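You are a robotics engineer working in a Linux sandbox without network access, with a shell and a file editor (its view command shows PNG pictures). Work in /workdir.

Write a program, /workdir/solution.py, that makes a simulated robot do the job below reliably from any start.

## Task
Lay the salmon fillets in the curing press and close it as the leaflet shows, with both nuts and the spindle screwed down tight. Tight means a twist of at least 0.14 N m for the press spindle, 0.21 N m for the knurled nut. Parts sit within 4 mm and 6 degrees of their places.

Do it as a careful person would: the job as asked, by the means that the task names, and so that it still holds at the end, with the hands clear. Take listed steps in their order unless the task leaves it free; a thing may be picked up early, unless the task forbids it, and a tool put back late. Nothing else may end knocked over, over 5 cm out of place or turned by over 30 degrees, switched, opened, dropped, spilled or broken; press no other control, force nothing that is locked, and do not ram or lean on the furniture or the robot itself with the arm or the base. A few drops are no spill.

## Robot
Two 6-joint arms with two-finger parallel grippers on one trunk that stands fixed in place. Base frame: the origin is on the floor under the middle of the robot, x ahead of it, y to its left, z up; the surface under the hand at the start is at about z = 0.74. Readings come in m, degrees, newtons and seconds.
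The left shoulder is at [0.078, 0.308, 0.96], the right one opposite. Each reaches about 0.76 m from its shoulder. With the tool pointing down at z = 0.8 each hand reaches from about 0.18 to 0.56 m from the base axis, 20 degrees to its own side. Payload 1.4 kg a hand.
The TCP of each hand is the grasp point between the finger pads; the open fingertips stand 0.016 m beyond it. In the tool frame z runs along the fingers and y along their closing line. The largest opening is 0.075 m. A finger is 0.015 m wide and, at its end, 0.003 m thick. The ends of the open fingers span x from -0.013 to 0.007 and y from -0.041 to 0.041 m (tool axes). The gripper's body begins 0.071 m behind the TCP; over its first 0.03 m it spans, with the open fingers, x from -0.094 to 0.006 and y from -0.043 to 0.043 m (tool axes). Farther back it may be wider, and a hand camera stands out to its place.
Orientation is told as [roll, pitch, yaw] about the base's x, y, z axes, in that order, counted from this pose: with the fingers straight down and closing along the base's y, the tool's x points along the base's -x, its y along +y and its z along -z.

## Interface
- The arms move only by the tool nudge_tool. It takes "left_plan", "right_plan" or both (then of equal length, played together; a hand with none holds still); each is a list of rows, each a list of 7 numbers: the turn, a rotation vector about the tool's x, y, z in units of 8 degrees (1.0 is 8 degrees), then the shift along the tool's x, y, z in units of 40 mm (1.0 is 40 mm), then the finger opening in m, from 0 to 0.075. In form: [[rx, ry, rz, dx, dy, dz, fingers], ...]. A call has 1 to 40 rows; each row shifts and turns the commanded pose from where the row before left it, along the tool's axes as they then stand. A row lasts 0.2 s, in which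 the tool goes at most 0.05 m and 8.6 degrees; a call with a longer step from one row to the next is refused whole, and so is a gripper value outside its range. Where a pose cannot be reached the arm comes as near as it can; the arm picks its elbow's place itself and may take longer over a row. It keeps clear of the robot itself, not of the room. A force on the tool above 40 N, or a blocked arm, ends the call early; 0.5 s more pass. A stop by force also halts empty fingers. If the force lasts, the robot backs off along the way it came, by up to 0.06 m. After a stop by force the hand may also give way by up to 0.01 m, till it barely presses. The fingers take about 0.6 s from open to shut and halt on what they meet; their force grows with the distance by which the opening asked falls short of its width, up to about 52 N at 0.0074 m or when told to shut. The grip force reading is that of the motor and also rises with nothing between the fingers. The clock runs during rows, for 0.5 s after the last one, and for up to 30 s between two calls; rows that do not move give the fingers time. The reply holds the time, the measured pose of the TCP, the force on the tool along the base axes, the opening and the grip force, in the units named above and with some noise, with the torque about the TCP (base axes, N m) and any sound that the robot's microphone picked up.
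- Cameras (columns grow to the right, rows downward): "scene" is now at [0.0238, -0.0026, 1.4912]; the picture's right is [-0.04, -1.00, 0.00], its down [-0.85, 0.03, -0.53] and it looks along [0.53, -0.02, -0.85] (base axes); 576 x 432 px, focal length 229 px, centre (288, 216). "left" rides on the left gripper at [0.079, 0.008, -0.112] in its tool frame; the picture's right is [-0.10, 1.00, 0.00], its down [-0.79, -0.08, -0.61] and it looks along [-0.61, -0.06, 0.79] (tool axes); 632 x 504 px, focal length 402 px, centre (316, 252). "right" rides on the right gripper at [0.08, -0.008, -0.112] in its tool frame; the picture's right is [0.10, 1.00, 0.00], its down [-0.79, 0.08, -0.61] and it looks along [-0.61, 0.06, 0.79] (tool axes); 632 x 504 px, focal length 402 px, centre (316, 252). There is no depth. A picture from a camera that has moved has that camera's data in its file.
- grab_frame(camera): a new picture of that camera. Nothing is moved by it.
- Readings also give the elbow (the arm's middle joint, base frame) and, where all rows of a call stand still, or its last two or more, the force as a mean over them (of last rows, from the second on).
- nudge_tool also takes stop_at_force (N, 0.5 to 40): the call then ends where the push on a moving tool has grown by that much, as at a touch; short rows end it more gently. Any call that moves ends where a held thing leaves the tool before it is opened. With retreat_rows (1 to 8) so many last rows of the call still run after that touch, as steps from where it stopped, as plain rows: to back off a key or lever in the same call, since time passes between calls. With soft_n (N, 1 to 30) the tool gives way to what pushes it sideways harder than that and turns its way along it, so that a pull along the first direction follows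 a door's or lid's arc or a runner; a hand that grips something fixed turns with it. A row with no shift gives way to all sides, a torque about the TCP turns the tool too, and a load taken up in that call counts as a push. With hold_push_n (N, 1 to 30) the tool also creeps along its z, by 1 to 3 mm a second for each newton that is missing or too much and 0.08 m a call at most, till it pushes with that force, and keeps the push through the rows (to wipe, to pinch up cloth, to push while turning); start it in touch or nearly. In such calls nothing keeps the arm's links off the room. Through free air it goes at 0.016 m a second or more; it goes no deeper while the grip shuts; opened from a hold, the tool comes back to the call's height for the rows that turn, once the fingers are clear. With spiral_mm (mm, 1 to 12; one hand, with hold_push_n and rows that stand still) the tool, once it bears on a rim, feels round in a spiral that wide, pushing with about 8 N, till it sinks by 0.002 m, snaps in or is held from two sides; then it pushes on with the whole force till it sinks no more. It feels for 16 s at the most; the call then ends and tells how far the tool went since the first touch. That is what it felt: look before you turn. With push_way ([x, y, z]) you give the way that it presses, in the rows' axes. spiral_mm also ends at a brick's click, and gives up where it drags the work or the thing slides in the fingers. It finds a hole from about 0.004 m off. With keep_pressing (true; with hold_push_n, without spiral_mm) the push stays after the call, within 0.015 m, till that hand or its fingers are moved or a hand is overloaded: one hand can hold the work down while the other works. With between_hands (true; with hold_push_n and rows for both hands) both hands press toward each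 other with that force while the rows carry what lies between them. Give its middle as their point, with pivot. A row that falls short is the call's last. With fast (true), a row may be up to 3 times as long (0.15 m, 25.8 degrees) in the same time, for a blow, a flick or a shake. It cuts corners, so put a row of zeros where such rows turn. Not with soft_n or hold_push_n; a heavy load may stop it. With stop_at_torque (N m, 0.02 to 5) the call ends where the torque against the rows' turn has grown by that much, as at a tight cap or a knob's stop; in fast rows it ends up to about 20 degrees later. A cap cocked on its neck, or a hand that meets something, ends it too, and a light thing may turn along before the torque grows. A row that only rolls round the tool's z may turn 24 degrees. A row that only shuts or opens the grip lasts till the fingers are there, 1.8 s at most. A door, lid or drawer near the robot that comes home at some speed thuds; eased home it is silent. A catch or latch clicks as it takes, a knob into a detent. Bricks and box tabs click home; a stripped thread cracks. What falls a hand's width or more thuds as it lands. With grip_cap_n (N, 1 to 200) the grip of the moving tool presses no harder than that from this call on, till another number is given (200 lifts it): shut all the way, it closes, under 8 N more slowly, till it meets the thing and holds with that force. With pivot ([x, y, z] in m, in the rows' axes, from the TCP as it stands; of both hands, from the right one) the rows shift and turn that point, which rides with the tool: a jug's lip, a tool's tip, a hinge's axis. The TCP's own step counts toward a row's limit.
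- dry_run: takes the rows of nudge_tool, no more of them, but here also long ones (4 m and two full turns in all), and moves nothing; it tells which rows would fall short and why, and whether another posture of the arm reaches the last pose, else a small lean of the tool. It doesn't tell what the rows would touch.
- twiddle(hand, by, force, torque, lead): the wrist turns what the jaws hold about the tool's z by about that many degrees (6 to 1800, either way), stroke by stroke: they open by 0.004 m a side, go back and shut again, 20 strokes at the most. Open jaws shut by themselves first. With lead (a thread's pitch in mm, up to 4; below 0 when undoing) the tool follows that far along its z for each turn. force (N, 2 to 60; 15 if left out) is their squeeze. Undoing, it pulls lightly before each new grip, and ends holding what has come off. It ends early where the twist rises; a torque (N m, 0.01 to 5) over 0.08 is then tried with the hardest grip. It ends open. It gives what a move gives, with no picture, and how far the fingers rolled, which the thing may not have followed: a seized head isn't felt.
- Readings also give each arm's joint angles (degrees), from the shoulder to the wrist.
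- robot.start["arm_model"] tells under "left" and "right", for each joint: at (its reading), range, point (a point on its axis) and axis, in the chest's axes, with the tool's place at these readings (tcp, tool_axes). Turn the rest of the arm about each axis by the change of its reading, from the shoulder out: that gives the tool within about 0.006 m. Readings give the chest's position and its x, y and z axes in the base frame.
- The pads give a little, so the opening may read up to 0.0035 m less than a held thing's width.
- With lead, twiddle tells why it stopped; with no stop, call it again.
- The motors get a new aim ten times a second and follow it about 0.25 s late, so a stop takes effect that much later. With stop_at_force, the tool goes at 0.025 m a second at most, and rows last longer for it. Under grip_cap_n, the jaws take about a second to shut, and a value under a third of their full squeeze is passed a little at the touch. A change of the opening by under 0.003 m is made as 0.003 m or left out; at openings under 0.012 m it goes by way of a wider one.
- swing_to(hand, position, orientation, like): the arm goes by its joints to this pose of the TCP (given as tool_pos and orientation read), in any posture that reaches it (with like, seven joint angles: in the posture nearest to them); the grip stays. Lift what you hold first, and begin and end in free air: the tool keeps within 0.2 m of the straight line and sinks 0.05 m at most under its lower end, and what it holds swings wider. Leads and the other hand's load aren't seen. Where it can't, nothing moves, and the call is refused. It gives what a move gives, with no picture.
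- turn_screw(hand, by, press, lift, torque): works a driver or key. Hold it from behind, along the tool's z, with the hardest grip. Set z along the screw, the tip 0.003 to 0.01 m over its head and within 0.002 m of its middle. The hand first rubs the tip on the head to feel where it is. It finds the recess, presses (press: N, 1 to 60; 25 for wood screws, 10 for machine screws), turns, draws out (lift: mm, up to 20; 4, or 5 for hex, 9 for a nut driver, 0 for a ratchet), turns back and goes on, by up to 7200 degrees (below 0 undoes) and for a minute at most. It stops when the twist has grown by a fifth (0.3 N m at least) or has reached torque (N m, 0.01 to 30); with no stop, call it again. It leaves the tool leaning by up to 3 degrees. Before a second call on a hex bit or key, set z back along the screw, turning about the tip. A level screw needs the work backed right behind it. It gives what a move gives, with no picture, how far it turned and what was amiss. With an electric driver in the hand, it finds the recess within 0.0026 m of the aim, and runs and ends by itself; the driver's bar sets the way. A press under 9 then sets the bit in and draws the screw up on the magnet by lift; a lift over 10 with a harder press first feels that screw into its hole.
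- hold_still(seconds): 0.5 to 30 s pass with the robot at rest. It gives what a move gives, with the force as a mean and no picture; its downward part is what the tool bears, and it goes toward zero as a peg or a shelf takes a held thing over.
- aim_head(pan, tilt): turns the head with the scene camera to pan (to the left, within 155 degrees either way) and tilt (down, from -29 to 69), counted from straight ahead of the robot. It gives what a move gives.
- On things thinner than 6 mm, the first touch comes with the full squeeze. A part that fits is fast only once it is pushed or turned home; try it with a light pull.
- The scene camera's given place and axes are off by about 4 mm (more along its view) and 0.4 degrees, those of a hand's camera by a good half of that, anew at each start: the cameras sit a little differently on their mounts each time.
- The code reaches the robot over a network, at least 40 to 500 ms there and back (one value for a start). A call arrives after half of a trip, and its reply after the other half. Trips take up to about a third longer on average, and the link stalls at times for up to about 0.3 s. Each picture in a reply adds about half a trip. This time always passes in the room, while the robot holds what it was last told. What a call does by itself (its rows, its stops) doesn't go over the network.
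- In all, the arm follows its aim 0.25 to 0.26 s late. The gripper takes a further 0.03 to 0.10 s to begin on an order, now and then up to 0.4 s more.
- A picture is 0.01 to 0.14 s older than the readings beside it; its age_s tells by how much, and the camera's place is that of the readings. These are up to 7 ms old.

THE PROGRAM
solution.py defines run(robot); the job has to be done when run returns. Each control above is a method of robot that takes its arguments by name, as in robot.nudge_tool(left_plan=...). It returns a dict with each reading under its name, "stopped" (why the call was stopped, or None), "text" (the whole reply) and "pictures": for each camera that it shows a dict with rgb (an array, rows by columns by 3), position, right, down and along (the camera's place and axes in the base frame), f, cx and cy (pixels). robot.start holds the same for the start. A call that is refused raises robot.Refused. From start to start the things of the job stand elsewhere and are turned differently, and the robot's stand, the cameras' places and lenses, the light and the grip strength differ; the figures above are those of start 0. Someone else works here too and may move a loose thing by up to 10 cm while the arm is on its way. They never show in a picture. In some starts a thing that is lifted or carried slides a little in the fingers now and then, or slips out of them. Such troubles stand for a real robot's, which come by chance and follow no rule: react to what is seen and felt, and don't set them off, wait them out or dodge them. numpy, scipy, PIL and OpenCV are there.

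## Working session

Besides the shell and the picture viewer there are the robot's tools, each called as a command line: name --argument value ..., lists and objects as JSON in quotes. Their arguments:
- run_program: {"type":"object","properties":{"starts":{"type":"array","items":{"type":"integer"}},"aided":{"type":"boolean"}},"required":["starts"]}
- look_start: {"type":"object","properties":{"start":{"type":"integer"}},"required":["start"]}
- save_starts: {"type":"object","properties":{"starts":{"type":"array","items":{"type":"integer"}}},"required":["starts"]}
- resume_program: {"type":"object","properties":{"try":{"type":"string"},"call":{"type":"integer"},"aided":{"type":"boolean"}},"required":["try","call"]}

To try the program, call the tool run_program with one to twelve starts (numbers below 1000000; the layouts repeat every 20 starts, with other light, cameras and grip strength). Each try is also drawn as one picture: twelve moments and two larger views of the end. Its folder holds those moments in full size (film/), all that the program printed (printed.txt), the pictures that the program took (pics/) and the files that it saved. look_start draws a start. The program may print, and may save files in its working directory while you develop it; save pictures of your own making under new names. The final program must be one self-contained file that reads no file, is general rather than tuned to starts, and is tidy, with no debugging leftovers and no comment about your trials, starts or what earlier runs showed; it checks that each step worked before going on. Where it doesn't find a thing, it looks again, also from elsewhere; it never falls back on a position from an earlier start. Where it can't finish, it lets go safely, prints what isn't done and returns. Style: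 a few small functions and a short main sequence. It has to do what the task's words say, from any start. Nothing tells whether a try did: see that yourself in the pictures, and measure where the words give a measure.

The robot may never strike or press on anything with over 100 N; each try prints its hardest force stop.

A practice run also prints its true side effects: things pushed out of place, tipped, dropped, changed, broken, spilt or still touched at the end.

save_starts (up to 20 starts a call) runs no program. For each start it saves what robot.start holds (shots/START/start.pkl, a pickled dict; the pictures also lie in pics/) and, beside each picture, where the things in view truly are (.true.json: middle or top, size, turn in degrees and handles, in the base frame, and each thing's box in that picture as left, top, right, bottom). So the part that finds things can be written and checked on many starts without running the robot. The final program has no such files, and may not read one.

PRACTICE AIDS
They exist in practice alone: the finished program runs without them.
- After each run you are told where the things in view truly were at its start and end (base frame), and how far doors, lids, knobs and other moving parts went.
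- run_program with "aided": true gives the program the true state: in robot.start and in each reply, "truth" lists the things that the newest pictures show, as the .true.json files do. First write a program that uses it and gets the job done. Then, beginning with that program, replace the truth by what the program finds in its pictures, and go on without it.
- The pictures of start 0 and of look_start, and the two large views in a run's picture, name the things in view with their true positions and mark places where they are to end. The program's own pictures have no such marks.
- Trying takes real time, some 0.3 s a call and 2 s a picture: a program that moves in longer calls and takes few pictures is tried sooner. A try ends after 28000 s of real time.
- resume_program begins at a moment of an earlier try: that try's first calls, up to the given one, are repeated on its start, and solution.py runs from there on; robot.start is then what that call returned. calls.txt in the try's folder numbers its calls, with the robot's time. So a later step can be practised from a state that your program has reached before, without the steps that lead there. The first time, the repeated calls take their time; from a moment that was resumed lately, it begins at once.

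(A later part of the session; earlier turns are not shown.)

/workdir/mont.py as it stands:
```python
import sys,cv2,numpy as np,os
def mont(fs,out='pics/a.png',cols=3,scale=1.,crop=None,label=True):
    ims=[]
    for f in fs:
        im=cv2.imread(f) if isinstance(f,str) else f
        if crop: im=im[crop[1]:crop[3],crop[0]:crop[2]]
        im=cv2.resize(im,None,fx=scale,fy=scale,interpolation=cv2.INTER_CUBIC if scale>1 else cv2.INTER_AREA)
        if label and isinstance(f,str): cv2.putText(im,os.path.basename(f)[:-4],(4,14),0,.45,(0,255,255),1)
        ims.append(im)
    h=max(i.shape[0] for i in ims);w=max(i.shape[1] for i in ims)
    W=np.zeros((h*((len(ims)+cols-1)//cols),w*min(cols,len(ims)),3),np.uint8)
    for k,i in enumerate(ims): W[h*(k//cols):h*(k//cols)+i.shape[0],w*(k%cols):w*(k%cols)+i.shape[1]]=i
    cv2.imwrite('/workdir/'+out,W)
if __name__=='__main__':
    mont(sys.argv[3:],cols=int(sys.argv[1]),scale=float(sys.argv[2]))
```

```bash
cd /workdir && cat src/g_cell.py src/h_skill.py src/m_main.py dev.py
```

```text
# ---------------------------------------------------------------- looking

STOCK = (BASE, LEAFLET, DISH, BOARD, PLATE, RACK, BEAM, BLOCK, FILLET, FILLET, LEMON, LEMON, CUCUMBER, CUCUMBER,
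         COLLAR, COLLAR, NUT, NUT, SPINDLE, SACHET, CAP)


def viewpoint(arm, target, distance, tilt, roll=0., above=18., aside=0.):
    """The pose from which the hand camera sees the target so many degrees above its picture's middle."""
    angle = np.radians(38 - above)
    seen = arm.mount[:3, 3] + distance * np.array([-np.sin(angle), 0, np.cos(angle)])
    for more in range(0, 40, 3):
        T = hand_pose((0, 0, 0), heading(np.subtract(target, arm.shoulder)) + aside, tilt + more, roll)
        T = shift(*np.subtract(target, apply(T, seen))) @ T
        if strain(arm.joints(T)) < 1.5:
            break
    return T


def doubt_after(world, arm, q, thing):
    """How unsure (mm) the thing's pose would still be after a picture taken at these joint angles."""
    eye = copy.copy(arm)
    eye.q, eye.width = q, OPEN
    sight = Sight(arm.sample, eye)
    eye.mask_hand(sight)
    arm.other.mask_hand(sight)
    points, along = sight.outline(thing, world.things)
    J = sight.trace(points, along, inv(eye.camera) @ thing.pose)[2]
    known = world.belief.cov[np.ix_(thing.at, thing.at)] + np.diag(spread(.7, .7) ** 2)
    cov = inv(J.T @ J * sight.trust(thing, len(points)) + inv(known))
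    return 1000 * np.sqrt(np.diag(cov) @ np.repeat([1, thing.kind.radius ** 2 / 3], 3))


def way_to_view(world, arm, thing):
    """The route to the clear pose from which the arm's camera tells most about the thing, if there is one."""
    space, target, views = Space(world, arm, beside=True), apply(thing.pose, thing.kind.box[0]), []
    for distance, tilt, roll, aside in itertools.product((.2, .26, .33, .4), (0, 25, 45), (0, -60, 60), (0, -35, 35)):
        T = viewpoint(arm, target, distance + thing.kind.radius / 2, tilt, roll, 13, aside)
        if (q := arm.joints(T)) is not None and (cost := space.crowding(q, OPEN)) < 8:
            views.append((cost + strain(q) / 4 + abs(q - arm.q).max() / 300 + doubt_after(world, arm, q, thing), T))
    for _, T in sorted(views, key=lambda view: view[0])[:15]:
        with contextlib.suppress(Trouble):
            return route(world, arm, T)


class Cell:
    """The robot and what it knows."""

    def __init__(self, robot):
        self.robot, self.world = robot, World()
        self.head = Head(self.world.belief)
        self.arms = [Arm(robot, name, self.world.belief) for name in ('left', 'right')]
        self.arms[0].other, self.arms[1].other = self.arms[::-1]
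        self.stock = [self.world.add(kind) for kind in STOCK]
        self.base, self.out = self.stock[0], self.arms[0]

    def park(self, arm):
        if norm(arm.tool[:3, 3] - arm.home[:3, 3]) > .05:
            arm.follow(*route(self.world, arm, arm.home))

    def go(self, arm, goal):
        """Brings one arm to a pose, with the other out of its way."""
        self.park(arm.other)
        self.out = arm
        arm.follow(*route(self.world, arm, goal))

    def watch(self, arm, thing):
        """Brings an empty hand to where it sees the thing well, if there is such a place."""
        if way := way_to_view(self.world, arm, thing):
            arm.opening = OPEN
            arm.follow(*way)

    def search(self, view):
        for thing in self.stock:
            if thing not in self.world.things:
                self.world.find(view, thing)

    def overview(self):
        for arm in sorted(self.arms, key=lambda arm: arm is not self.out):
            self.park(arm)
        return View(self.robot.grab_frame(camera='scene')['pictures']['scene'], self.head)

    def locate(self, kind, near):
        """The loose thing of that kind that is nearest to a place. If none is known, it is looked for from all sides."""
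        def views():
            yield self.overview()
            for arm, target in itertools.product(self.arms, ((.4, .05), (.42, .35), (.68, .3), (.68, 0))):
                self.go(arm, viewpoint(arm, (target[0], target[1] * arm.side, TABLE), .42, 10))
                self.look(arm)
                yield self.last
        pictures = views()
        while not (things := [thing for thing in self.world.of(kind) if thing.loose]):
            if (view := next(pictures, None)) is None:
                raise Trouble(f'the {kind.name} was not found')
            self.search(view)
        return min(things, key=lambda thing: norm(thing.pose[:3, 3] - near))

    def look(self, arm, sought=None):
        """Takes a picture with the hand and brings the belief up to date. Gives how well each thing fits."""
        view = self.last = arm.view()
        shares = self.world.review(view)
        for thing, share in shares.items():
            if thing is sought and share < .55 and self.world.find(view, thing, thing.pose[:3, 3]):
                shares[thing] = 1
        return shares

    def survey(self):
        """Finds all parts from above, then learns each arm's errors from views of the press."""
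        for arm in self.arms:
            for turn in (0, -25, 25):
                arm.follow([arm.joints(hand_pose((.55, .3 * arm.side, 1.1), turn, 60))], .04)
                if arm.find_mount(View(self.robot.grab_frame(camera=arm.name)['pictures'][arm.name], arm)) > .7:
                    break
            arm.follow([arm.joints(arm.home)], .04)
        self.robot.aim_head(pan=0, tilt=54)
        view = self.overview()
        self.world.find_table(view)
        self.search(view)
        if self.base not in self.world.things:
            raise Trouble('the press base was not found')
        middle = apply(self.base.pose, [0, 0, .03])
        for arm in self.arms:
            self.go(arm, viewpoint(arm, middle, .4, 15))
            doubt = self.world.belief.cov.copy()
            self.world.measure(arm.view(), self.base, .3)
            self.world.belief.cov = doubt
            self.look(arm)
            for target in ((middle, .36, 22, 60), (middle, .36, 22, -60), ((.44, .32 * arm.side, .75), .4, 6, 0, 14),
                           ((.68, .25 * arm.side, .75), .44, 20)):
                self.go(arm, viewpoint(arm, *target))
                self.look(arm)
                self.search(self.last)


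# ---------------------------------------------------------------- taking and putting

SQUEEZE = {FILLET: 5, LEMON: 4, CUCUMBER: 4, SACHET: 5}
CROSS = np.array([[1, 0, 0], [-1, 0, 0], [0, 1, 0], [0, -1, 0]])
FINGERTIPS = [0, 0, .01] + .025 * CROSS


def confirm(cell, arm, thing):
    """Looks whether the thing still lies where it was."""
    before = thing.pose
    share = cell.look(arm, thing).get(thing)
    if share is not None and share < .45:
        cell.world.forget(thing)
        raise Trouble(f'the {thing.kind.name} is not where it was')
    if thing.kind.distance(apply(inv(before) @ thing.pose, thing.kind.skin)).max() > .008:
        raise Trouble(f'the {thing.kind.name} has moved')


def inspect(cell, thing):
    """Takes a close look at a thing, with the hand that is there already or else the one on its side."""
    arm = cell.out if norm(cell.out.tool[:3, 3] - thing.pose[:3, 3]) < .2 else cell.arms[int(thing.pose[1, 3] < cell.base.pose[1, 3])]
    cell.park(arm.other)
    cell.out = arm
    cell.watch(arm, thing)
    confirm(cell, arm, thing)


def approach(cell, arm, thing, tool, height=0.):
    """Brings the tool from above to a height over a pose that counts from the thing."""
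    cell.go(arm, above(arm, thing.pose @ tool, .05))
    confirm(cell, arm, thing)
    arm.follow(arm.line(above(arm, thing.pose @ tool, .025), shift(z=height) @ thing.pose @ tool), .012)
    confirm(cell, arm, thing)
    arm.trim(shift(z=height) @ thing.pose @ tool, FINGERTIPS, .0014)


def rise(arm):
    arm.follow(climb(arm, arm.tool, arm.tool[2, 3] + HOVER), .012)


def take(cell, thing, plan):
    arm = plan.arm
    arm.opening = plan.opening
    approach(cell, arm, thing, plan.grip.tool)
    arm.jaws(0, grip_cap_n=SQUEEZE.get(thing.kind, 200))
    cell.world.attach(thing, arm, plan.grip.site)
    arm.held = plan.grip.width
    rise(arm)
    check_hold(cell, arm)


def check_hold(cell, arm, witness=False):
    """Measures how the load sits in the hand; the other hand may watch too."""
    thing = arm.load
    cell.world.unsettle(thing, .3, 1.5)
    shares = [cell.look(eye).get(thing) for eye in (arm, arm.other)[:1 + witness]]
    if not arm.holding or max([share for share in shares if share is not None], default=1) < .45:
        raise Trouble(f'the {thing.kind.name} is not in the hand as it should be')


def corners(thing):
    """Points of a held thing, in the tool's frame."""
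    return apply(thing.place, CROSS * np.maximum(thing.kind.box[1], .025))


def align(cell, arm, goal, within):
    """Brings the load to a pose, which is reckoned anew after each look."""
    for _ in range(3):
        check_hold(cell, arm, True)
        miss = norm(arm.miss(goal(), corners(arm.load)), axis=1).max()
        arm.trim(goal(), corners(arm.load), within)
        if miss < within + .002:
            return


def release(cell, arm):
    arm.relax()
    cell.world.detach(arm.load)
    arm.jaws(arm.width + .008)
    rise(arm)


def put(cell, arm, support, seat, entry):
    """Lowers the load to its seat on the support. It is lined up over the height where it enters,
    lifted again if it catches there, and lined up once more at the end."""
    thing = arm.load

    def goal(z):
        return shift(z=z) @ support.pose @ seat @ inv(thing.place)
    cell.go(arm, goal(entry + .015))
    check_hold(cell, arm)
    cell.watch(arm.other, thing)
    align(cell, arm, lambda: goal(entry + .015), .004)
    for _ in range(4 * (entry > .015)):
        arm.glide(goal(entry + .005))
        align(cell, arm, lambda: goal(entry + .005), .001)
        arm.glide(goal(entry - .008), .005)
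        check_hold(cell, arm, True)
        if arm.miss(goal(entry - .008), corners(thing))[:, 2].min() > -.0022:
            entry = 0
            break
    arm.glide(goal(entry + .004))
    align(cell, arm, lambda: goal(entry + .004), .001)
    arm.glide(goal(-.002), .005, free=False)
    release(cell, arm)


def set_down(cell, arm):
    """Lays the load on a free part of the table."""
    spot = free_spot(cell.world, arm)
    cell.go(arm, above(arm, spot @ inv(arm.load.place), .02))
    cell.look(arm)
    arm.glide(shift(z=-.001) @ spot @ inv(arm.load.place), .006, free=False)
    release(cell, arm)


def draw(cell, thing):
    """Draws a thing that cannot be gripped closer with the closed fingertips."""
    arm, catch, legs, end = choose_pull(cell.world, cell.arms, thing)
    arm.opening, tool = 0, inv(thing.pose) @ catch
    approach(cell, arm, thing, tool, .004)
    down = shift(z=-.006 if thing.kind is BEAM else -.004) @ thing.pose @ tool
    arm.follow(arm.line(down, *(shift(*move) @ down for move in np.cumsum(legs, 0))), .007, free=False)
    rise(arm)
    cell.world.lay(thing, end, 10, 10)
    cell.world.forget(thing)
    cell.world.find(arm.view(), thing, end[:3, 3])


def recover(cell):
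    """Gets the working hand empty and clear after a trouble."""
    arm = cell.out
    if arm.load and arm.holding:
        set_down(cell, arm)
    elif arm.load:
        cell.world.forget(arm.load)
        cell.world.detach(arm.load)


# ---------------------------------------------------------------- the job

Step = collections.namedtuple('Step', 'kind support seat entry')


def step(kind, x, y, z, turn=0, entry=0, on=BASE):
    return Step(kind, on, shift(x / 1000, y / 1000, z / 1000) @ spin('z', turn), entry / 1000)


LEAFLET_STEPS = [
    step(DISH, 0, 0, 24, entry=6), step(RACK, 0, 0, 28, entry=32),
    step(SACHET, 0, 0, 36, 90), step(FILLET, 46, 0, 36, 90), step(FILLET, -46, 0, 36, 90),
    step(CUCUMBER, 46, -23, 62), step(LEMON, -46, -23, 62), step(LEMON, 46, 23, 62), step(CUCUMBER, -46, 23, 62),
    step(PLATE, 0, 0, 72, entry=14), step(CAP, 0, 0, 16, entry=10, on=PLATE), step(BEAM, 0, 0, 128.2, entry=36),
    *(step(COLLAR, end * STUD_X, 0, 148.2, entry=16) for end in ENDS),
    *(step(NUT, end * STUD_X, 0, 157.2, entry=7) for end in ENDS), step(SPINDLE, 0, 0, 99, entry=50)]


def seated(thing, goal):
    off = inv(goal) @ thing.pose
    turn = wrap(heading(off[:3, 0]), thing.kind.period or 1)
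    return norm(off[:2, 3]) < .0028 and abs(off[2, 3]) < .0025 and abs(turn) < 4 and lean(off) < 4


def advance(cell, thing, task, support):
    """Puts the thing in its place, or if no grip allows that, somewhere handier."""
    goal = support.pose @ task.seat
    if plan := choose(cell.world, cell.arms, thing, goal):
        take(cell, thing, plan)
        put(cell, plan.arm, support, task.seat @ plan.turn, task.entry)
    elif plan := choose(cell.world, cell.arms, thing, None):
        take(cell, thing, plan)
        set_down(cell, plan.arm)
    else:
        draw(cell, thing)


def install(cell, task):
    support = cell.world.of(task.support)[0]
    for _ in range(10):
        try:
            recover(cell)
            thing = cell.locate(task.kind, apply(support.pose, task.seat[:3, 3]))
            inspect(cell, thing)
            if seated(thing, support.pose @ task.seat):
                thing.placed = True
                return thing
            advance(cell, thing, task, support)
        except Trouble as trouble:
            print(f'{task.kind.name}: {trouble}')
    raise Trouble(f'the {task.kind.name} is not in its place')


# ======================= DEV HARNESS (not part of the final program)
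import copyreg, pickle, os, time, traceback, glob, sys, types
np.set_printoptions(precision=1, suppress=True, linewidth=200)
KINDS = {k.name: k for k in list(globals().values()) if isinstance(k, Kind)}
class _Save(pickle.Pickler):
    def persistent_id(s, o):
        if isinstance(o, Kind): return ('kind', o.name)
        if isinstance(o, Spy): return ('robot', 0)
        if isinstance(o, Sight): return ('none', 0)
        if isinstance(o, type) and globals().get(o.__name__) is o and o.__module__ == Kind.__module__: return ('class', o.__name__)
class _Load(pickle.Unpickler):
    def persistent_load(s, p): return {'kind': lambda n: KINDS[n], 'robot': lambda n: SPY, 'none': lambda n: None, 'class': lambda n: globals()[n]}[p[0]](p[1])
SPY = None
def log(*a):
    with open('log.txt', 'a') as f: print(f'[{SPY.calls:3d} {SPY.time:6.1f}]', *a, file=f)
class Spy:
    def __init__(s, r): s.r, s.calls, s.time, s.start, s.Refused, s.truth, s.reply, s.n = r, 0, r.start.get('time', 0), r.start, r.Refused, None, r.start, 0
    def __getattr__(s, name):
        def call(**kw):
            s.calls += 1
            r = getattr(s.r, name)(**kw); s.time = r.get('time', s.time); s.truth = r.get('truth') if name == 'grab_frame' else s.truth
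            if name != 'grab_frame': s.reply = r
            for x in r.get('truth') or []:
                if x['name'] == 'press base':
                    now = (*x['centre'], x['yaw'])
                    if s.__dict__.get('was', now) != now: log('   BASE MOVED', name, now)
                    s.was = now
            with open('calls_full.txt', 'a') as f: print(s.calls, name, {k: (len(v) if k.endswith('plan') else v) for k, v in kw.items()}, '\n   ', r['text'].replace('\n', ' | ')[:1500], file=f)
            extra = [l for l in r['text'].split('\n') if not l.startswith(('time', 'left_', 'right_', 'chest', 'head', 'left joints', 'right joints', 'stops so far'))] if name != 'grab_frame' else []
            if extra: log('   !', name, ' | '.join(extra)[:300])
            return r
        return call
def short(t): return t.kind.name.replace('press ', '').replace(' slice', '').split()[-1][:6]
def verr(cell, t):
    """error against the truth, relative to the base, mm"""
    T = SPY.truth or []; out = ''
    for x in T:
        if x['name'] == 'press base': cell.tbase = x
    if not hasattr(cell, 'tbase'): return ''
    b = cell.tbase; B = shift(b['centre'][0], b['centre'][1], TABLE) @ spin('z', b['yaw']); E = cell.base.pose
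    if (B[:3, 0] @ E[:3, 0]) < 0: B = B @ spin('z', 180)
    c = apply(B @ inv(E) @ t.pose, [0, 0, t.kind.height / 2]); d = [(c - x['centre'], x) for x in T if x['name'] == t.kind.name]
    if not d: return ''
    e, x = min(d, key=lambda a: norm(a[0]))
    return f"err{(e * 1000).round(0)} tilt {lean(t.pose):.0f}/{x['tilt']}"
FOCUS = [None]
_look = Cell.look
def look(cell, arm, sought=None):
    t0 = time.process_time(); r = _look(cell, arm, sought); v = cell.last; SPY.n += 1
    im = cv2.resize(v.rgb[..., ::-1], None, fx=2, fy=2, interpolation=cv2.INTER_CUBIC)
    for t in cell.world.things:
        for u in v.project(apply(t.pose, v.outline(t, cell.world.things)[0])):
            cv2.circle(im, tuple(int(a) for a in np.round(u * 2 + .5)), 1, (0, 255, 0) if r.get(t, 0) > .55 else (0, 0, 255), -1)
    cv2.imwrite(f'd{SPY.calls:04d}.jpg', im)
    f = arm.load or arm.other.load or sought or FOCUS[0]
    log('look', arm.name[0], f'{time.process_time() - t0:.1f}s', f'w{arm.width * 1000:.1f}', *([short(f), f'{r.get(f, -1):.2f}', verr(cell, f)] if f else []),
        *(['inhand', f.place[:3, 3] * 1000] if f and f.holder else []), '| low:', *[f'{short(t)}{s:.1f}' for t, s in r.items() if s < .55])
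    return r
Cell.look = look
_trim = Arm.trim
def trim(arm, goal, points, within):
    m = lambda: f"{arm.miss(goal, points).mean(0) * 1000 * [1, 1, 2]}{norm(arm.miss(goal, points), axis=1).max() * 1000:.1f}"
    c = SPY.calls; a = m(); _trim(arm, goal, points, within)
    if SPY.calls > c: log('trim', a, '->', m(), SPY.calls - c, 'calls')
Arm.trim = trim
_take = take
def take(cell, thing, plan):
    FOCUS[0] = thing; G = inv(plan.grip.site) @ plan.grip.tool
    log('TAKE', short(thing), thing.pose[:3, 3] * 1000, plan.arm.name, f'cost {plan.grip.cost:.1f} tilt {np.degrees(np.arctan2(-G[2, 0], -G[2, 2])):.0f} skew {np.degrees(np.arcsin(G[2, 1])):.0f} swing {np.degrees(np.arcsin(G[0, 1])):.0f} open {plan.opening * 1000:.0f} at', plan.grip.site[:3, 3] * 1000)
    return _take(cell, thing, plan)
_print = print
def print(*a, **k):
    if 'file' in k: return _print(*a, **k)
    log('PRINT', *a)
_pull = choose_pull
def choose_pull(world, arms, thing):
    FOCUS[0] = thing; t0 = time.process_time(); r = _pull(world, arms, thing)
    log('PULL', short(thing), thing.pose[:3, 3] * 1000, r[0].name, 'catch', r[1][:3, 3] * 1000, 'q', r[0].joints(r[1]), 'legs', *[l[:2] * 1000 for l in r[2]], f'{time.process_time() - t0:.0f}s'); return r
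_spot = free_spot
def free_spot(world, arm):
    T = _spot(world, arm); log('SPOT', T[:3, 3] * 1000, round(heading(T[:3, 2 if lean(T) > 45 else 0]))); return T
_seated = seated
def seated(thing, goal):
    r = _seated(thing, goal); off = inv(goal) @ thing.pose
    if norm(off[:3, 3]) < .05: log('SEATED' if r else 'NOT SEATED', short(thing), off[:3, 3] * 1000, f'turn {wrap(heading(off[:3, 0]), thing.kind.period or 1):.1f} lean {lean(off):.1f}')
    return r
def steps(cell, upto=99):
    for i, task in list(enumerate(LEAFLET_STEPS))[getattr(cell, 'done', 0):upto]:
        install(cell, task); cell.done = i + 1; snap(cell, f'{i} {task.kind.name}')
def begin(robot):
    if SPY.time > 5: return restore()
    cell = Cell(robot); cell.survey(); snap(cell, 'survey'); return cell
_bv = way_to_view
def way_to_view(world, arm, thing):
    t0 = time.process_time(); r = _bv(world, arm, thing)
    if not thing.holder: FOCUS[0] = thing
    if r is None: log('NO VIEW'); return r
    d = (arm.true_pose(r[0][-1]) @ arm.mount)[:3, 3] - thing.pose[:3, 3]; log('view', arm.name[0], short(thing), f'dist {norm(d):.2f} az {heading(d):.0f} el {np.degrees(np.arcsin(d[2] / norm(d))):.0f} {time.process_time() - t0:.0f}s'); return r
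def start_no(): return int(os.getcwd().split('_start')[-1])
def torque(arm): return np.array(SPY.reply[arm.name + '_wrist_torque'])
def jt(arm):
    L = arm.links(arm.q); f = force(arm); return arm.axes(L).T @ np.r_[f, torque(arm) + np.cross(L[6][:3, 3], f)]
def force(arm): return np.array(SPY.reply[arm.name + '_force'])
def snap(cell, tag):
    SPY.hold_still(seconds=.5)
    with open(f'snap_{SPY.time:.1f}.pkl', 'wb') as f: _Save(f).dump((cell, SPY.calls))
    log('SNAP', tag)
def restore():
    """the cell of the snapshot taken at the time at which this try begins"""
    s = os.getcwd().split('_start')[-1]
    files = sorted(glob.glob(f'/workdir/runs/*_start{s}/snap_*.pkl'), key=lambda f: (abs(float(f.split('snap_')[1][:-4]) - SPY.time) // .3, -os.path.getmtime(f)))
    with open(files[0], 'rb') as f: cell, SPY.calls = _Load(f).load()
    log('RESTORED', files[0]); return cell
def run(robot):
    global SPY
    SPY = Spy(robot)
    try: experiment(SPY)
    except Exception: log(traceback.format_exc()); _print(traceback.format_exc()[-150:])
    log('END cpu', round(time.process_time()))
```

```bash
cd /workdir && cat x7.py; ls runs | tail -30; grep -h "   !" runs/01[5-9]*/log.txt runs/02*/log.txt | cut -c1-330 | sed 's/^\[[^]]*\]//' | sed 's/[0-9.]\+/N/g' | sort | uniq -c | sort -rn | head -20
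```

```text
def tru(name, p):
    T = [x for x in SPY.reply.get('truth') or [] if x['name'] == name]
    if not T: return ''
    x = min(T, key=lambda x: norm(np.array(x['centre']) - p)); return f"TRUE {x['centre']} yaw {x['yaw']} tilt {x['tilt']}"
def state(cell, arm, axis, tag):
    T = inv(axis) @ arm.tool; f = force(arm); m = torque(arm) + np.cross(arm.tool[:3, 3] - axis[:3, 3], f)
    log(tag, 'tcp', T[:3, 3] * 1000, 'az', round(heading(T[:3, 1])), 'F', f, f'Mz {m[2]:.2f}', 'jt', (jt(arm) * 100).round(0), 'dev', arm.aim - arm.q, f'w{arm.width * 1000:.1f}', tru('knurled nut', axis[:3, 3]))
def sweep(space, axis, tool, opening):
    """longest run of azimuths"""
    A = np.arange(-360, 360, 10); c = {}
    for a in range(0, 360, 10):
        q = space.arm.joints(axis @ spin('z', a) @ tool)
        c[a] = strain(q) < 2 and space.arm.joints(shift(.005, 0, .01) @ axis @ spin('z', a) @ tool) is not None and space.crowding(q, opening) < 5
    runs = [list(g) for k, g in itertools.groupby(A, lambda a: c[a % 360]) if k]
    return runs
def turn(arm, axis, tool, a, b, **options):
    path = [arm.joints(axis @ spin('z', t) @ tool) for t in np.linspace(a, b, 2 + int(abs(b - a) / 5))]
    aims = arm.paced([q for q in path if q is not None], .02)
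    return arm.send(aims + aims[-1:] * 2, **options)
def put(cell, arm, support, seat, entry):
    thing = arm.load
    def goal(z): return shift(z=z) @ support.pose @ seat @ inv(thing.place)
    cell.go(arm, goal(entry + .015))
    check_hold(cell, arm)
    cell.watch(arm.other, thing)
    align(cell, arm, lambda: goal(entry + .015), .004)
    arm.glide(goal(entry + .004))
    align(cell, arm, lambda: goal(entry + .004), .001)
    snap(cell, f'above {thing.kind.name}')
    axis = support.pose @ seat; tool = inv(thing.place)
    state(cell, arm, axis, 'before')
    arm.glide(goal(entry - .005), .003, free=False)
    check_hold(cell, arm, True)
    state(cell, arm, axis, 'down'); log('nut off', (inv(axis) @ thing.pose)[:3, 3] * 1000)
    space = Space(cell.world, arm, thing)
    runs = [r for r in sweep(space, shift(z=entry) @ axis, tool, .04) if r[0] <= 10 and r[-1] >= -10]
    if not runs: log('no run'); raise SystemError
    lo, hi = runs[0][0], runs[0][-1]; log('run', lo, hi)
    ax = shift(z=entry - .005) @ axis
    turn(arm, ax, tool, 0, hi); state(cell, arm, axis, 'back'); cell.look(arm.other)
    marks = np.linspace(hi, lo, 4)
    for a, b in zip(marks, marks[1:]):
        turn(arm, ax, tool, a, b, stop_at_torque=.3); state(cell, arm, axis, 'fwd')
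    check_hold(cell, arm, True); log('nut off', (inv(axis) @ thing.pose)[:3, 3] * 1000)
    arm.glide(shift(z=.008) @ arm.tool, .004, free=False); state(cell, arm, axis, 'pull')
    check_hold(cell, arm, True); z = (inv(axis) @ thing.pose)[2, 3]; log('nut off', (inv(axis) @ thing.pose)[:3, 3] * 1000)
    if z > entry + .002: raise SystemError
    release(cell, arm); cell.park(arm.other)
    best = (0,)
    for tilt in (0, 10, 20, 30, 40, 50, 60):
        tl = shift(z=.011) @ grip_at(.01, tilt, 0); r = max(sweep(space, shift(z=z) @ axis, tl, .044), key=len, default=[]); log('tilt', tilt, r[:1], r[-1:])
        if len(r) > best[0]: best = len(r), tl, r
    _, tool, r = best; lo, hi = r[0], r[-1]; arm.opening = .044
    cell.go(arm, shift(z=z + .025) @ axis @ spin('z', hi) @ tool)
    snap(cell, 'strokes')
    for k in range(16):
        cell.look(arm); axis = support.pose @ seat; off = (inv(axis) @ thing.pose)[:3, 3]; log('nut off', off * 1000)
        ax = shift(z=off[2]) @ axis
        if k == 0: arm.glide(ax @ spin('z', hi) @ tool)
        arm.trim(ax @ spin('z', hi) @ tool, FINGERTIPS, .002)
        arm.jaws(0, grip_cap_n=20); state(cell, arm, axis, 'shut')
        reply = turn(arm, ax, tool, hi, lo, stop_at_torque=.3); state(cell, arm, axis, f'stroke {k}')
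        now = lo if not reply['stopped'] else hi + wrap(heading((inv(ax) @ arm.tool)[:3, 1]) - heading((spin('z', hi) @ tool)[:3, 1]) + 150) - 150
        arm.relax(); arm.jaws(.044)
        turn(arm, ax, tool, now, hi)
def experiment(robot):
    cell = begin(robot)
    cell.done = 14 + (start_no() % 2)
    steps(cell, cell.done + 1)
007_start9
008_start14
008_start2
009_start1
009_start14
009_start25
010_start0
010_start3
011_start0
012_start0
013_start0
014_start0
015_start0
015_start5
016_start0
016_start5
016_start9
017_start0
018_start0
018_start5
018_start9
019_start0
019_start1
019_start13
019_start2
019_start5
019_start9
020_start0
020_start12
020_start5
     61     ! nudge_tool stops so far: N, the hardest at N N
      8     ! nudge_tool stopped in row N (left hand): the force on the tool passed its limit at N N (the readings are from after the stop); the commanded pose is now the measured one
      4     ! nudge_tool right hand out of reach, approached as far as the arm can: row N (row N: the arm would meet the other arm; short by N m and N degrees)
      3     ! nudge_tool the right tool went since the first touch: [N, -N, -N]
      3     ! nudge_tool the right tool went since the first touch: [-N, N, -N]
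      2     ! nudge_tool the left tool went since the first touch: [N, N, -N]
      2     ! nudge_tool the left tool went since the first touch: [-N, N, -N]
      2     ! nudge_tool stops so far: N, the hardest at N N | stopped in row N (left hand): the force on the tool passed its limit at N N (the readings are from after the stop); the commanded pose is now the measured one
      2     ! nudge_tool stops so far: N
      2     ! nudge_tool right hand out of reach, approached as far as the arm can: row N (row N: the arm can't take that pose from this posture; short by N m and N degrees)
      2     ! hold_still stops so far: N, the hardest at N N
      1     ! nudge_tool the right tool went since the first touch: [-N, -N, -N] | stopped in row N (right hand): it sank and bears again, or is held from two sides; the commanded pose is now the measured one
      1     ! nudge_tool the right tool went since the first touch: [-N, -N, -N]
      1     ! nudge_tool stops so far: N | stopped in row N (left hand): the arm was blocked (hand on something outside); the commanded pose is now the measured one
      1     ! nudge_tool stopped in row N (right hand): the held thing left the tool; the commanded pose is now the measured one
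      1     ! nudge_tool stopped in row N (right hand): the force on the tool passed its limit at N N (the readings are from after the stop); the commanded pose is now the measured one
      1     ! nudge_tool stopped in row N (left hand): the held thing left the tool; the commanded pose is now the measured one
      1     ! nudge_tool left hand out of reach, approached as far as the arm can: row N (row N: the arm would meet the robot's body; short by N m and N degrees)
      1     ! nudge_tool left hand out of reach, approached as far as the arm can: row N (row N: the arm would meet the other arm; short by N m and N degrees)
```

```bash
cd /workdir && cat runs/020*/log.txt | tail -150 | cut -c1-220
```

```text
  File "solution.py", line 1510, in install
    raise Trouble(f'the {task.kind.name} is not in its place')
<run_path>.Trouble: the knurled nut is not in its place

[ 61  119.0] END cpu 18
[ 11   25.2] look l 0.5s w75.0 | low:
[ 13   29.1] look l 0.2s w75.0 | low:
[ 15   34.6] look l 0.3s w75.0 | low:
[ 17   39.0] look l 0.2s w75.0 | low:
[ 19   41.8] look l 0.2s w75.0 | low:
[ 23   50.1] look r 0.3s w75.0 | low:
[ 25   54.0] look r 0.2s w75.0 | low:
[ 27   59.4] look r 0.2s w75.0 | low:
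[ 29   62.9] look r 0.3s w75.0 | low:
[ 31   65.7] look r 0.2s w75.0 | low:
[ 32   67.0] SNAP survey
[ 32   67.0] view r nut dist 0.22 az -142 el 66 2s
[ 34   72.1] look r 0.2s w75.0 nut 1.00  | low:
[ 34   72.1] TAKE nut [388.2 -46.7 740.3] right cost 1.0 tilt 30 skew 0 swing -0 open 43 at [ 0.  0. 10.]
[ 36   75.2] look r 0.2s w42.9 nut 0.98  | low:
[ 38   78.0] look r 0.2s w42.9 nut 1.00  | low:
[ 41   81.4] look r 0.3s w27.4 nut 0.93  inhand [ 6.7 -0.1 20.5] | low:
[ 43   85.3] look r 0.2s w27.4 nut 0.93  inhand [ 6.7 -0.2 20.6] | low:
[ 43   85.3] view l nut dist 0.28 az 107 el 22 1s
[ 45   91.9] look r 0.2s w27.4 nut 0.94  inhand [ 6.7 -0.2 20.7] | low:
[ 46   91.9] look l 0.2s w75.0 nut 0.92  inhand [ 6.5 -0.1 21. ] | low:
[ 48   94.1] look r 0.3s w27.2 nut 0.92  inhand [ 6.5 -0.2 21. ] | low: base0.3 rack0.5
[ 49   94.1] look l 0.2s w75.0 nut 1.00  inhand [ 6.4 -0.2 21.2] | low:
[ 50   95.8] SNAP above knurled nut
[ 50   95.8] before tcp [-3.3 -3.4 32.7] az 135 F [6.4 3.1 0.8] Mz 0.00 jt [ -11.  -51. -181. -159.    7.   -3.] dev [-0.  -0.6  0.1 -0.6 -0.6 -0.5] w27.2 
[ 51   98.0]    BASE MOVED nudge_tool (0.528, 0.063, 0.822, -91.0)
[ 52   98.0] look r 0.2s w27.2 nut 0.93  inhand [ 6.5 -0.2 21. ] | low:
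[ 53   98.0] look l 0.2s w75.0 nut 0.93  inhand [ 6.4 -0.2 21.1] | low:
[ 53   98.0] down tcp [-4.  -3.7 27.5] az 136 F [5.8 2.4 3.7] Mz -0.01 jt [ -30. -206. -271. -172.   15.   -7.] dev [-0.1 -0.2  0.2 -0.9 -0.6 -0. ] w27.2 
[ 53   98.0] nut off [-0.5 -0.2  6. ]
[ 53   98.0] run -50 50
[ 54  101.5]    BASE MOVED nudge_tool (0.524, 0.059, 0.822, -86.0)
[ 54  101.5] back tcp [ 4.8 -3.1 27.3] az -176 F [-3.2 -0.1 -0.6] Mz -0.32 jt [41. 45. 81. 77. -4. 40.] dev [ 0.1  0.4 -0.6  2.4 -0.6 -2. ] w27.0 
[ 55  101.5] look l 0.2s w75.0 nut 0.82  inhand [ 6.5 -0.2 21. ] | low: base0.4
[ 56  104.7] fwd tcp [ 2.7 -1.8 28.2] az 152 F [6.5 1.8 2.9] Mz 0.06 jt [ -69. -169. -249. -173.   24.  -22.] dev [ 0.  -0.3  0.2  0.4  0.2  0.7] w27.0 
[ 57  107.8] fwd tcp [ 2.4 -1.4 27.2] az 118 F [-3.9 -2.8 -1.2] Mz 0.08 jt [-29. 111. 185. 151.  26. -30.] dev [ 0.1 -0.   0.1  1.8 -0.5  1.2] w27.0 
[ 58  110.6]    BASE MOVED nudge_tool (0.523, 0.059, 0.822, -86.0)
[ 58  110.6] fwd tcp [ 1.6 -1.4 27.4] az 85 F [-3.3 -4.9 -0.9] Mz 0.08 jt [-141.  111.  186.  176.   56.  -55.] dev [ 0.2  0.4 -0.6  2.  -0.9  1.6] w27.0 
[ 59  110.6] look r 0.2s w27.0 nut 0.76  inhand [ 7.9 -0.1 21.8] | low:
[ 60  110.6] look l 0.2s w75.0 nut 0.48  inhand [ 7.9 -0.1 21.8] | low: base0.4 nut0.5
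[ 60  110.6] nut off [ 8.6 -1.   4.5]
[ 61  113.1]    BASE MOVED nudge_tool (0.521, 0.059, 0.823, -87.0)
[ 61  113.1] pull tcp [ 1.9 -2.3 30.9] az 85 F [ -8.   -6.  -11.2] Mz -0.02 jt [-87. 592. 532. 285.   7. -39.] dev [ 0.  -0.9  0.6 -0.6  0.6  0. ] w26.8 
[ 62  113.1] look r 0.4s w26.8 nut 0.78  inhand [ 7.9 -0.  22.1] | low: block0.4 base0.4 cucumb0.5
[ 63  113.1] look l 0.3s w75.0 nut 0.64  inhand [ 7.9 -0.  22.2] | low:
[ 63  113.1] nut off [ 5.8 -2.7  7.6]
[ 64  114.9]    BASE MOVED nudge_tool (0.521, 0.059, 0.822, -87.0)
[ 66  118.9] PRINT knurled nut: the left arm has no clear way
[ 66  118.9] PRINT knurled nut: the left arm has no clear way
[ 66  118.9] PRINT knurled nut: the left arm has no clear way
[ 66  118.9] PRINT knurled nut: the left arm has no clear way
[ 66  118.9] PRINT knurled nut: the left arm has no clear way
[ 66  118.9] PRINT knurled nut: the left arm has no clear way
[ 66  118.9] PRINT knurled nut: the left arm has no clear way
[ 66  118.9] PRINT knurled nut: the left arm has no clear way
[ 66  118.9] PRINT knurled nut: the left arm has no clear way
[ 66  118.9] PRINT knurled nut: the left arm has no clear way
[ 66  118.9] Traceback (most recent call last):
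  File "solution.py", line 1629, in run
    try: experiment(SPY)
         ~~~~~~~~~~^^^^^
  File "solution.py", line 1700, in experiment
    steps(cell, cell.done + 1)
    ~~~~~^^^^^^^^^^^^^^^^^^^^^
  File "solution.py", line 1601, in steps
    install(cell, task); cell.done = i + 1; snap(cell, f'{i} {task.kind.name}')
    ~~~~~~~^^^^^^^^^^^^
  File "solution.py", line 1510, in install
    raise Trouble(f'the {task.kind.name} is not in its place')
<run_path>.Trouble: the knurled nut is not in its place

[ 66  118.9] END cpu 18
[ 11   25.1] look l 0.5s w75.0 | low:
[ 13   29.1] look l 0.2s w75.0 | low:
[ 15   34.6] look l 0.2s w75.0 | low:
[ 17   39.1] look l 0.2s w75.0 | low:
[ 19   41.9] look l 0.2s w75.0 | low:
[ 23   50.5] look r 0.3s w75.0 | low:
[ 25   54.7] look r 0.2s w75.0 | low:
[ 27   60.1] look r 0.2s w75.0 | low:
[ 29   64.1] look r 0.3s w75.0 | low:
[ 31   67.0] look r 0.2s w75.0 | low:
[ 32   68.4] SNAP survey
[ 32   68.4] view r nut dist 0.22 az -130 el 66 2s
[ 34   73.9] look r 0.3s w75.0 nut 1.00  | low:
[ 34   73.9] PRINT knurled nut: the knurled nut has moved
[ 34   73.9] view r nut dist 0.22 az -133 el 66 2s
[ 36   78.2] look r 0.1s w75.0 nut 0.98  | low:
[ 36   78.2] TAKE nut [375.7  37.9 740.1] left cost 0.6 tilt 10 skew 0 swing 0 open 43 at [ 0.  0. 10.]
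[ 39   88.8] look l 0.2s w42.9 nut 0.97  | low:
[ 41   91.4] look l 0.2s w42.9 nut 0.98  | low:
[ 42   93.3] trim [-0.6  1.5  0.1]1.6 -> [0.5 0.7 0.3]0.9 1 calls
[ 45   96.6] look l 0.3s w27.0 nut 0.96  inhand [ 0.6 -0.  19.4] | low:
[ 47  100.5] look l 0.2s w27.0 nut 0.99  inhand [ 0.7  0.  19.2] | low:
[ 47  100.5] view r nut dist 0.22 az -93 el 12 1s
[ 49  108.1] look l 0.2s w27.0 nut 0.99  inhand [ 0.8  0.  19.1] | low:
[ 50  108.1] look r 0.2s w75.0 nut 0.97  inhand [ 0.7  0.  19.2] | low:
[ 52  110.6] look l 0.2s w27.0 nut 0.99  inhand [ 0.8  0.  19.2] | low:
[ 53  110.6] look r 0.2s w75.0 nut 0.96  inhand [ 0.6  0.  19.4] | low:
[ 56  116.1] trim [-1.  -0.2  0.7]1.2 -> [-0.4  0.5  0.1]0.7 3 calls
[ 57  117.3] SNAP above knurled nut
[ 57  117.3] before tcp [-2.5  0.1 30. ] az 76 F [ 4.7 -1.  -0.3] Mz -0.00 jt [  13.    1. -108. -112.   -4.    2.] dev [ 0.  -0.3  0.  -0.3 -0.5  0.2] w27.0 
[ 58  119.3]    BASE MOVED nudge_tool (0.478, 0.122, 0.822, -89.0)
[ 59  119.3] look l 0.2s w27.0 nut 0.99  inhand [ 0.4  0.  19.2] | low:
[ 60  119.3] look r 0.2s w75.0 nut 0.93  inhand [ 0.3  0.  19.3] | low:
[ 60  119.3] down tcp [-3.9  1.6 24.9] az 76 F [4.4 0.  9.5] Mz -0.00 jt [ -26. -386. -340.  -95.   15.   -2.] dev [ 0.   0.4  0.2 -1.  -0.5  0.5] w27.0 
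[ 60  119.3] nut off [-0.8  0.9  5.8]
[ 60  119.3] run -120 110
[ 61  124.5]    BASE MOVED nudge_tool (0.462, 0.135, 0.822, -69.0)
[ 61  124.5] back tcp [-56.   23.5  26.7] az 170 F [-20.9   9.9   1.1] Mz -2.76 jt [   2. -225.  263.  258.   95. -289.] dev [  0.    0.3  -0.7 -10.7  -2.8  17.1] w30.0 
[ 62  124.5] look r 0.4s w75.0 nut 0.45  inhand [ 0.2  0.  19.3] | low: base0.3 nut0.5 collar0.1
[ 63  124.5] Traceback (most recent call last):
  File "solution.py", line 1629, in run
    try: experiment(SPY)
         ~~~~~~~~~~^^^^^
  File "solution.py", line 1700, in experiment
    steps(cell, cell.done + 1)
    ~~~~~^^^^^^^^^^^^^^^^^^^^^
  File "solution.py", line 1601, in steps
    install(cell, task); cell.done = i + 1; snap(cell, f'{i} {task.kind.name}')
    ~~~~~~~^^^^^^^^^^^^
  File "solution.py", line 1507, in install
    advance(cell, thing, task, support)
    ~~~~~~~^^^^^^^^^^^^^^^^^^^^^^^^^^^^
  File "solution.py", line 1489, in advance
    put(cell, plan.arm, support, task.seat @ plan.turn, task.entry)
    ~~~^^^^^^^^^^^^^^^^^^^^^^^^^^^^^^^^^^^^^^^^^^^^^^^^^^^^^^^^^^^^
  File "solution.py", line 1674, in put
    turn(arm, ax, tool, a, b, stop_at_torque=.3); state(cell, arm, axis, 'fwd')
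    ~~~~^^^^^^^^^^^^^^^^^^^^^^^^^^^^^^^^^^^^^^^^
  File "solution.py", line 1650, in turn
    return arm.send(aims + aims[-1:] * 2, **options)
           ~~~~~~~~^^^^^^^^^^^^^^^^^^^^^^^^^^^^^^^^^
  File "solution.py", line 825, in send
    reply = self.robot.nudge_tool(**{f'{self.name}_plan': np.array(rows).tolist()}, **options)
  File "solution.py", line 1533, in call
    r = getattr(s.r, name)(**kw); s.time = r.get('time', s.time); s.truth = r.get('truth') if name == 'grab_frame' else s.truth
           ~~~~~~~~~~~~^^
Refused: row 1 steps farther than a row can; nothing moved

[ 63  124.5] END cpu 19
```

```bash
cd /workdir && grep -h -A0 "short by" runs/01[89]*/calls_full.txt | cut -c1-1200 | head -4; ls runs/019_start0 | head -30; head -5 runs/019_start0/calls.txt; cat t18.py; cat t11.py; cat lib.py
```

```text
    time: 366.9 | left_tool_pos: [0.3916, 0.2828, 0.9489] | left_orientation: [2.0, -43.8, -54.4] | left_force: [0.4, 0.9, 2.0] | left_wrist_torque: [0.01, 0.11, 0.06] | left_width: 0.075 | left_grasp_force: 0.1 | left_joint angles: [-9.6, -3.1, 0.0, 119.9, 38.4, 52.6, -54.8] | left_elbow: [0.066, 0.301, 1.224] | left hand out of reach, approached as far as the arm can: row 17 (row 17: the arm would meet the other arm; short by 0.014 m and 4.0 degrees) | right_tool_pos: [0.4676, 0.1698, 0.8272] | right_orientation: [-5.2, -54.7, 9.7] | right_force: [-0.1, -0.4, 0.7] | right_wrist_torque: [-0.05, 0.03, -0.04] | right_width: 0.046 | right_grasp_force: 6.1 | right_joint angles: [57.5, 65.1, 0.0, 51.4, 23.8, 131.5, 34.9] | right_elbow: [0.1991, -0.0811, 1.0711] | left joints allow a turn about the tool's z of: [60.0, 0.0] | chest position: [-0.0, -0.0001, 0.9601] | chest axes: [[1.0, 0.0, 0.0], [0.0, 1.0, 0.0], [0.0, 0.0, 1.0]] | head pan, tilt: [0.0, 54.0]
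--
    time: 371.6 | left_tool_pos: [0.3925, 0.2824, 0.9492] | left_orientation: [2.3, -44.0, -55.0] | left_force: [-0.1, 0.1, 1.2] | left_wrist_torque: [0.05, 0.13, 0.07] | left_width: 0.075 | left_grasp_force: 0.0 | left_joint angles: [-9.7, -3.0, 0.0, 119.9, 38.2, 52.4, -55.1] | left_elbow: [0.066, 0.301, 1.224] | right_tool_pos: [0.4716, 0.1662, 0.815] | right_orientation: [-7.5, -55.9, 9.7] | right_force: [-5.1, -8.4, 0.0] | right_wrist_torque: [-0.05, 0.11, 0.06] | right_width: 0.046 | right_grasp_force: 5.7 | right_joint angles: [57.6, 67.3, 0.0, 50.3, 23.2, 134.1, 35.4] | right_elbow: [0.2012, -0.077, 1.0621] | right hand out of reach, approached as far as the arm can: row 2 (row 2: the arm would meet the other arm; short by 0.005 m and 2.0 degrees) | right joints allow a turn about the tool's z of: [80.0, 0.0] | chest position: [-0.0, -0.0001, 0.9601] | chest axes: [[1.0, 0.0, 0.0], [0.0, 1.0, 0.0], [0.0, 0.0, 1.0]] | head pan, tilt: [0.0, 54.0]
--
calls.txt
calls_full.txt
d0011.jpg
d0013.jpg
d0015.jpg
d0017.jpg
d0019.jpg
d0023.jpg
d0025.jpg
d0027.jpg
d0029.jpg
d0031.jpg
d0035.jpg
d0037.jpg
d0041.jpg
d0043.jpg
d0045.jpg
d0049.jpg
d0052.jpg
d0054.jpg
d0055.jpg
d0057.jpg
d0058.jpg
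d0060.jpg
d0061.jpg
d0071.jpg
d0074.jpg
d0076.jpg
d0078.jpg
d0082.jpg
1 3.2 s nudge_tool
2 3.4 s grab_frame
3 7.2 s nudge_tool
4 10.5 s nudge_tool
5 10.7 s grab_frame
from lib import *
R=pickle.load(open('surv.pkl','rb'))
def setup(s):
    w,V,C,T=R[s]; arms=[C['left'],C['right']]; arms[0].other,arms[1].other=arms[::-1]
    for a in arms: a.width=OPEN
    w.rim=cv2.convexHull(np.float32(w.grid[:,:2]))
    return w,arms
def seats(w):
    B=w.of(BASE)[0].pose; B=level(B,B[2,3])
    at=lambda x,y,z,t=0: B@shift(x/1000,y/1000,z/1000)@spin('z',t)
    return [(DISH,at(0,0,22.5)),(RACK,at(0,0,25)),(SACHET,at(0,0,33.3,90)),(FILLET,at(46,0,33.3,90)),(FILLET,at(-46,0,33.3,90)),
      (CUCUMBER,at(46,-23,59.3)),(LEMON,at(-46,-23,59.3)),(LEMON,at(46,23,59.3)),(CUCUMBER,at(-46,23,59.3)),(PLATE,at(0,0,69)),(CAP,at(0,0,85)),(BEAM,at(0,0,128.3)),
      (COLLAR,at(-118,0,148.3)),(COLLAR,at(118,0,148.3)),(NUT,at(-118,0,162)),(NUT,at(118,0,162)),(SPINDLE,at(0,0,146))]
def desc(p,t):
    G=p.grip.tool; S=inv(p.grip.site)@G; tilt=np.degrees(np.arctan2(-S[2,0],-S[2,2])); c=apply(G,[0,0,.01])
    return f"{p.arm.name[0]}{p.grip.cost:.1f}/t{tilt:.0f}"+(f"x{c[0]*1000:.0f}" if t.kind.radius>.04 else '')+(f"w{p.grip.width*1000:.0f}" if t.kind is RACK else '')+(f"sk{np.degrees(np.arcsin(S[2,1])):.0f}" if abs(S[2,1])>.01 else '')+(f"sw{np.degrees(np.arcsin(S[0,1])):.0f}" if abs(S[0,1])>.01 else '')
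if __name__=='__main__':
  for s in [int(a) for a in sys.argv[1:]] or STARTS:
    w,arms=setup(s); done=[]; out=[]; t0=time.time()
    for k,goal in seats(w):
        t=[t for t in w.of(k) if t not in done]
        if not t: continue
        t=t[0]; done.append(t); p=choose(w,arms,t,goal); r=''
        if p is None:
            p=choose(w,arms,t,None); r='R'
        if p is None or r:
          for i in range(3):
            if choose(w,arms,t,goal): out.append('ok'); break
            p=choose(w,arms,t,None)
            if p:
                t.holder=p.arm; t.place=inv(p.grip.tool); p.arm.load=t; p.arm.width=p.grip.width; T=free_spot(w,p.arm); t.holder=p.arm.load=None; t.place=T; out.append(f'[{k.name[-5:]} R{desc(p,t)}->{(T[:2,3]*100).round()}]'); continue
            try: a,c,legs,end=choose_pull(w,arms,t); out.append(f'[{k.name[-5:]} P{a.name[0]} q{a.joints(c)[[2,5]].round()} {[(l[:2]*100).round().tolist() for l in legs]}]'); t.place=end
            except Trouble as e: out.append(f'[{e}]'); break
          t.place=goal; continue
        if 0: out.append(k.name.split()[-1][:4]+':'+(r+desc(p,t) if p else 'NONE'))
        t.place=goal
    print(s,round(time.time()-t0),*out,flush=True)
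from lib import *
ORDER=[BASE,LEAFLET,DISH,BOARD,PLATE,RACK,BEAM,BLOCK,FILLET,FILLET,LEMON,LEMON,CUCUMBER,CUCUMBER,COLLAR,COLLAR,NUT,NUT,SPINDLE,SACHET,CAP]
def errs(w,T):
    D=[]
    for t in w.things:
        c=apply(t.pose,[0,0,t.kind.height/2]); d=[c-x['centre'] for x in T if x['name']==t.kind.name]
        if d: D.append((t,c,min(d,key=norm)))
    good=[x for x in D if norm(x[2])<.03]; A=np.vstack([[[1,0,-c[1]],[0,1,c[0]]] for t,c,d in good]); b=np.concatenate([d[:2] for t,c,d in good]); p=np.linalg.lstsq(A,b,rcond=None)[0]
    r=[(t,d-np.r_[p[0]-p[2]*c[1],p[1]+p[2]*c[0],0]) for t,c,d in D]
    return f"gauge {(p*1000).round(0)} med {np.median([norm(d) for t,d in r])*1000:.1f} "+' '.join(f"{t.kind.name.split()[-1]}{(d*1000).round(0)}" for t,d in r if norm(d)>.003)
def survey(s,verbose=True):
    L=pics(f'runs/007_start{s}'); T=truth(L); w=World(); C={'scene':Head(w.belief),'left':Chain('left',w.belief),'right':Chain('right',w.belief)}; t0=time.time()
    for e in L[:2]: C[e['h']].find_mount(View(e['cam'],C[e['h']])); C[e['h']].sample=e['cam']
    v=View(L[2]['cam'],C['scene']); out=[]; w.find_table(v); miss=[]
    for k in ORDER:
        t=w.add(k); ok=w.find(v,t)
        if not ok: miss.append(t)
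    print(s,round(time.time()-t0),np.ptp(w.grid,axis=0)[:2],'MISS',*[t.kind.name for t in miss],errs(w,T)); V=[]; bad=[]
    for i,e in enumerate(L[3:]):
        a=C[e['h']]; q=a.q; v=View(e['cam'],a); a.mask_hand(v); w.belief.loosen(a.at[16:],a.REST); a.error[16:]=0
        if i%5==0:
            cov=w.belief.cov.copy(); w.measure(v,w.of(BASE)[0],.3); w.belief.cov=cov
        r=w.review(v)
        bad+=[f"{i}{t.kind.name.split()[-1][:4]}{sh:.1f}" for t,sh in r.items() if sh<.6]; v.cam=a.camera; v.q=a.q; V.append(v)
    print('   ',round(time.time()-t0),errs(w,T),'BAD',*bad)
    return w,V,C,T
if __name__=='__main__':
    R={}
    for s in [int(a) for a in sys.argv[1:]] or STARTS:
        w,V,C,T=survey(s); R[s]=(w,[(v.rgb,v.f,v.centre,v.cam,v.free,v.q,v.owner.name) for v in V],C,T)
    pickle.dump(R,open('surv.pkl','wb'))
import os,sys,pickle,json,glob,time
for f in sorted(glob.glob('/workdir/src/*.py')): exec(compile(open(f).read(),f,'exec'))
np.set_printoptions(precision=3,suppress=True,linewidth=170)
from mont import mont
import base as B_
def pics(run):
    L=[e for e in pickle.load(open(f'{run}/log.pkl','rb')) if e['kind']=='pic']
    for e in L: e['cam']['rgb']=cv2.imread(f"{run}/{e['file']}")[...,::-1].copy()
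    return L
def truth(L):
    out=[]
    for e in L:
        for t in (e.get('truth') or []):
            if not any(o['name']==t['name'] and np.allclose(o['centre'],t['centre'],atol=.003) for o in out): out.append(t)
    return out
def top(view,z=.748,res=.002,x=(.25,.95),y=(-.65,.65)):
    Y,X=np.meshgrid(np.arange(y[1],y[0],-res),np.arange(x[1],x[0],-res))
    u=view.pixels(apply(inv(view.owner.camera),np.dstack([X,Y,0*X+z]))).astype(np.float32)
    return cv2.remap(view.rgb[...,::-1],u[...,0],u[...,1],cv2.INTER_CUBIC)
def overlay(view,things,S=1,col=(0,255,0),im=None,only=None):
    if im is None: im=cv2.resize(view.rgb[...,::-1],None,fx=S,fy=S,interpolation=cv2.INTER_CUBIC)
    for t in only or things:
        P,D=view.outline(t,things)
        for u in view.pixels(apply(inv(view.owner.camera)@t.pose,P)):
            x,y=np.round((u+.5)*S-.5).astype(int)
            if 0<=y<im.shape[0] and 0<=x<im.shape[1]: im[y,x]=col
    return im
STARTS=(0,1,2,5,6,9,12,13,14,17)
KINDS={k.name:k for k in list(globals().values()) if isinstance(k,Kind)}
def true_place(t):
    k=KINDS[t['name']]; yaw=t['yaw']+(90 if k in (FILLET,SACHET) else 0)
    if k is SPINDLE: return None
    return shift(*t['centre'][:2],t['centre'][2]-t['size'][2]/2)@spin('z',yaw)
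import copyreg
def kind_named(n): return KINDS[n]
copyreg.pickle(Kind,lambda k:(kind_named,(k.name,)))
```

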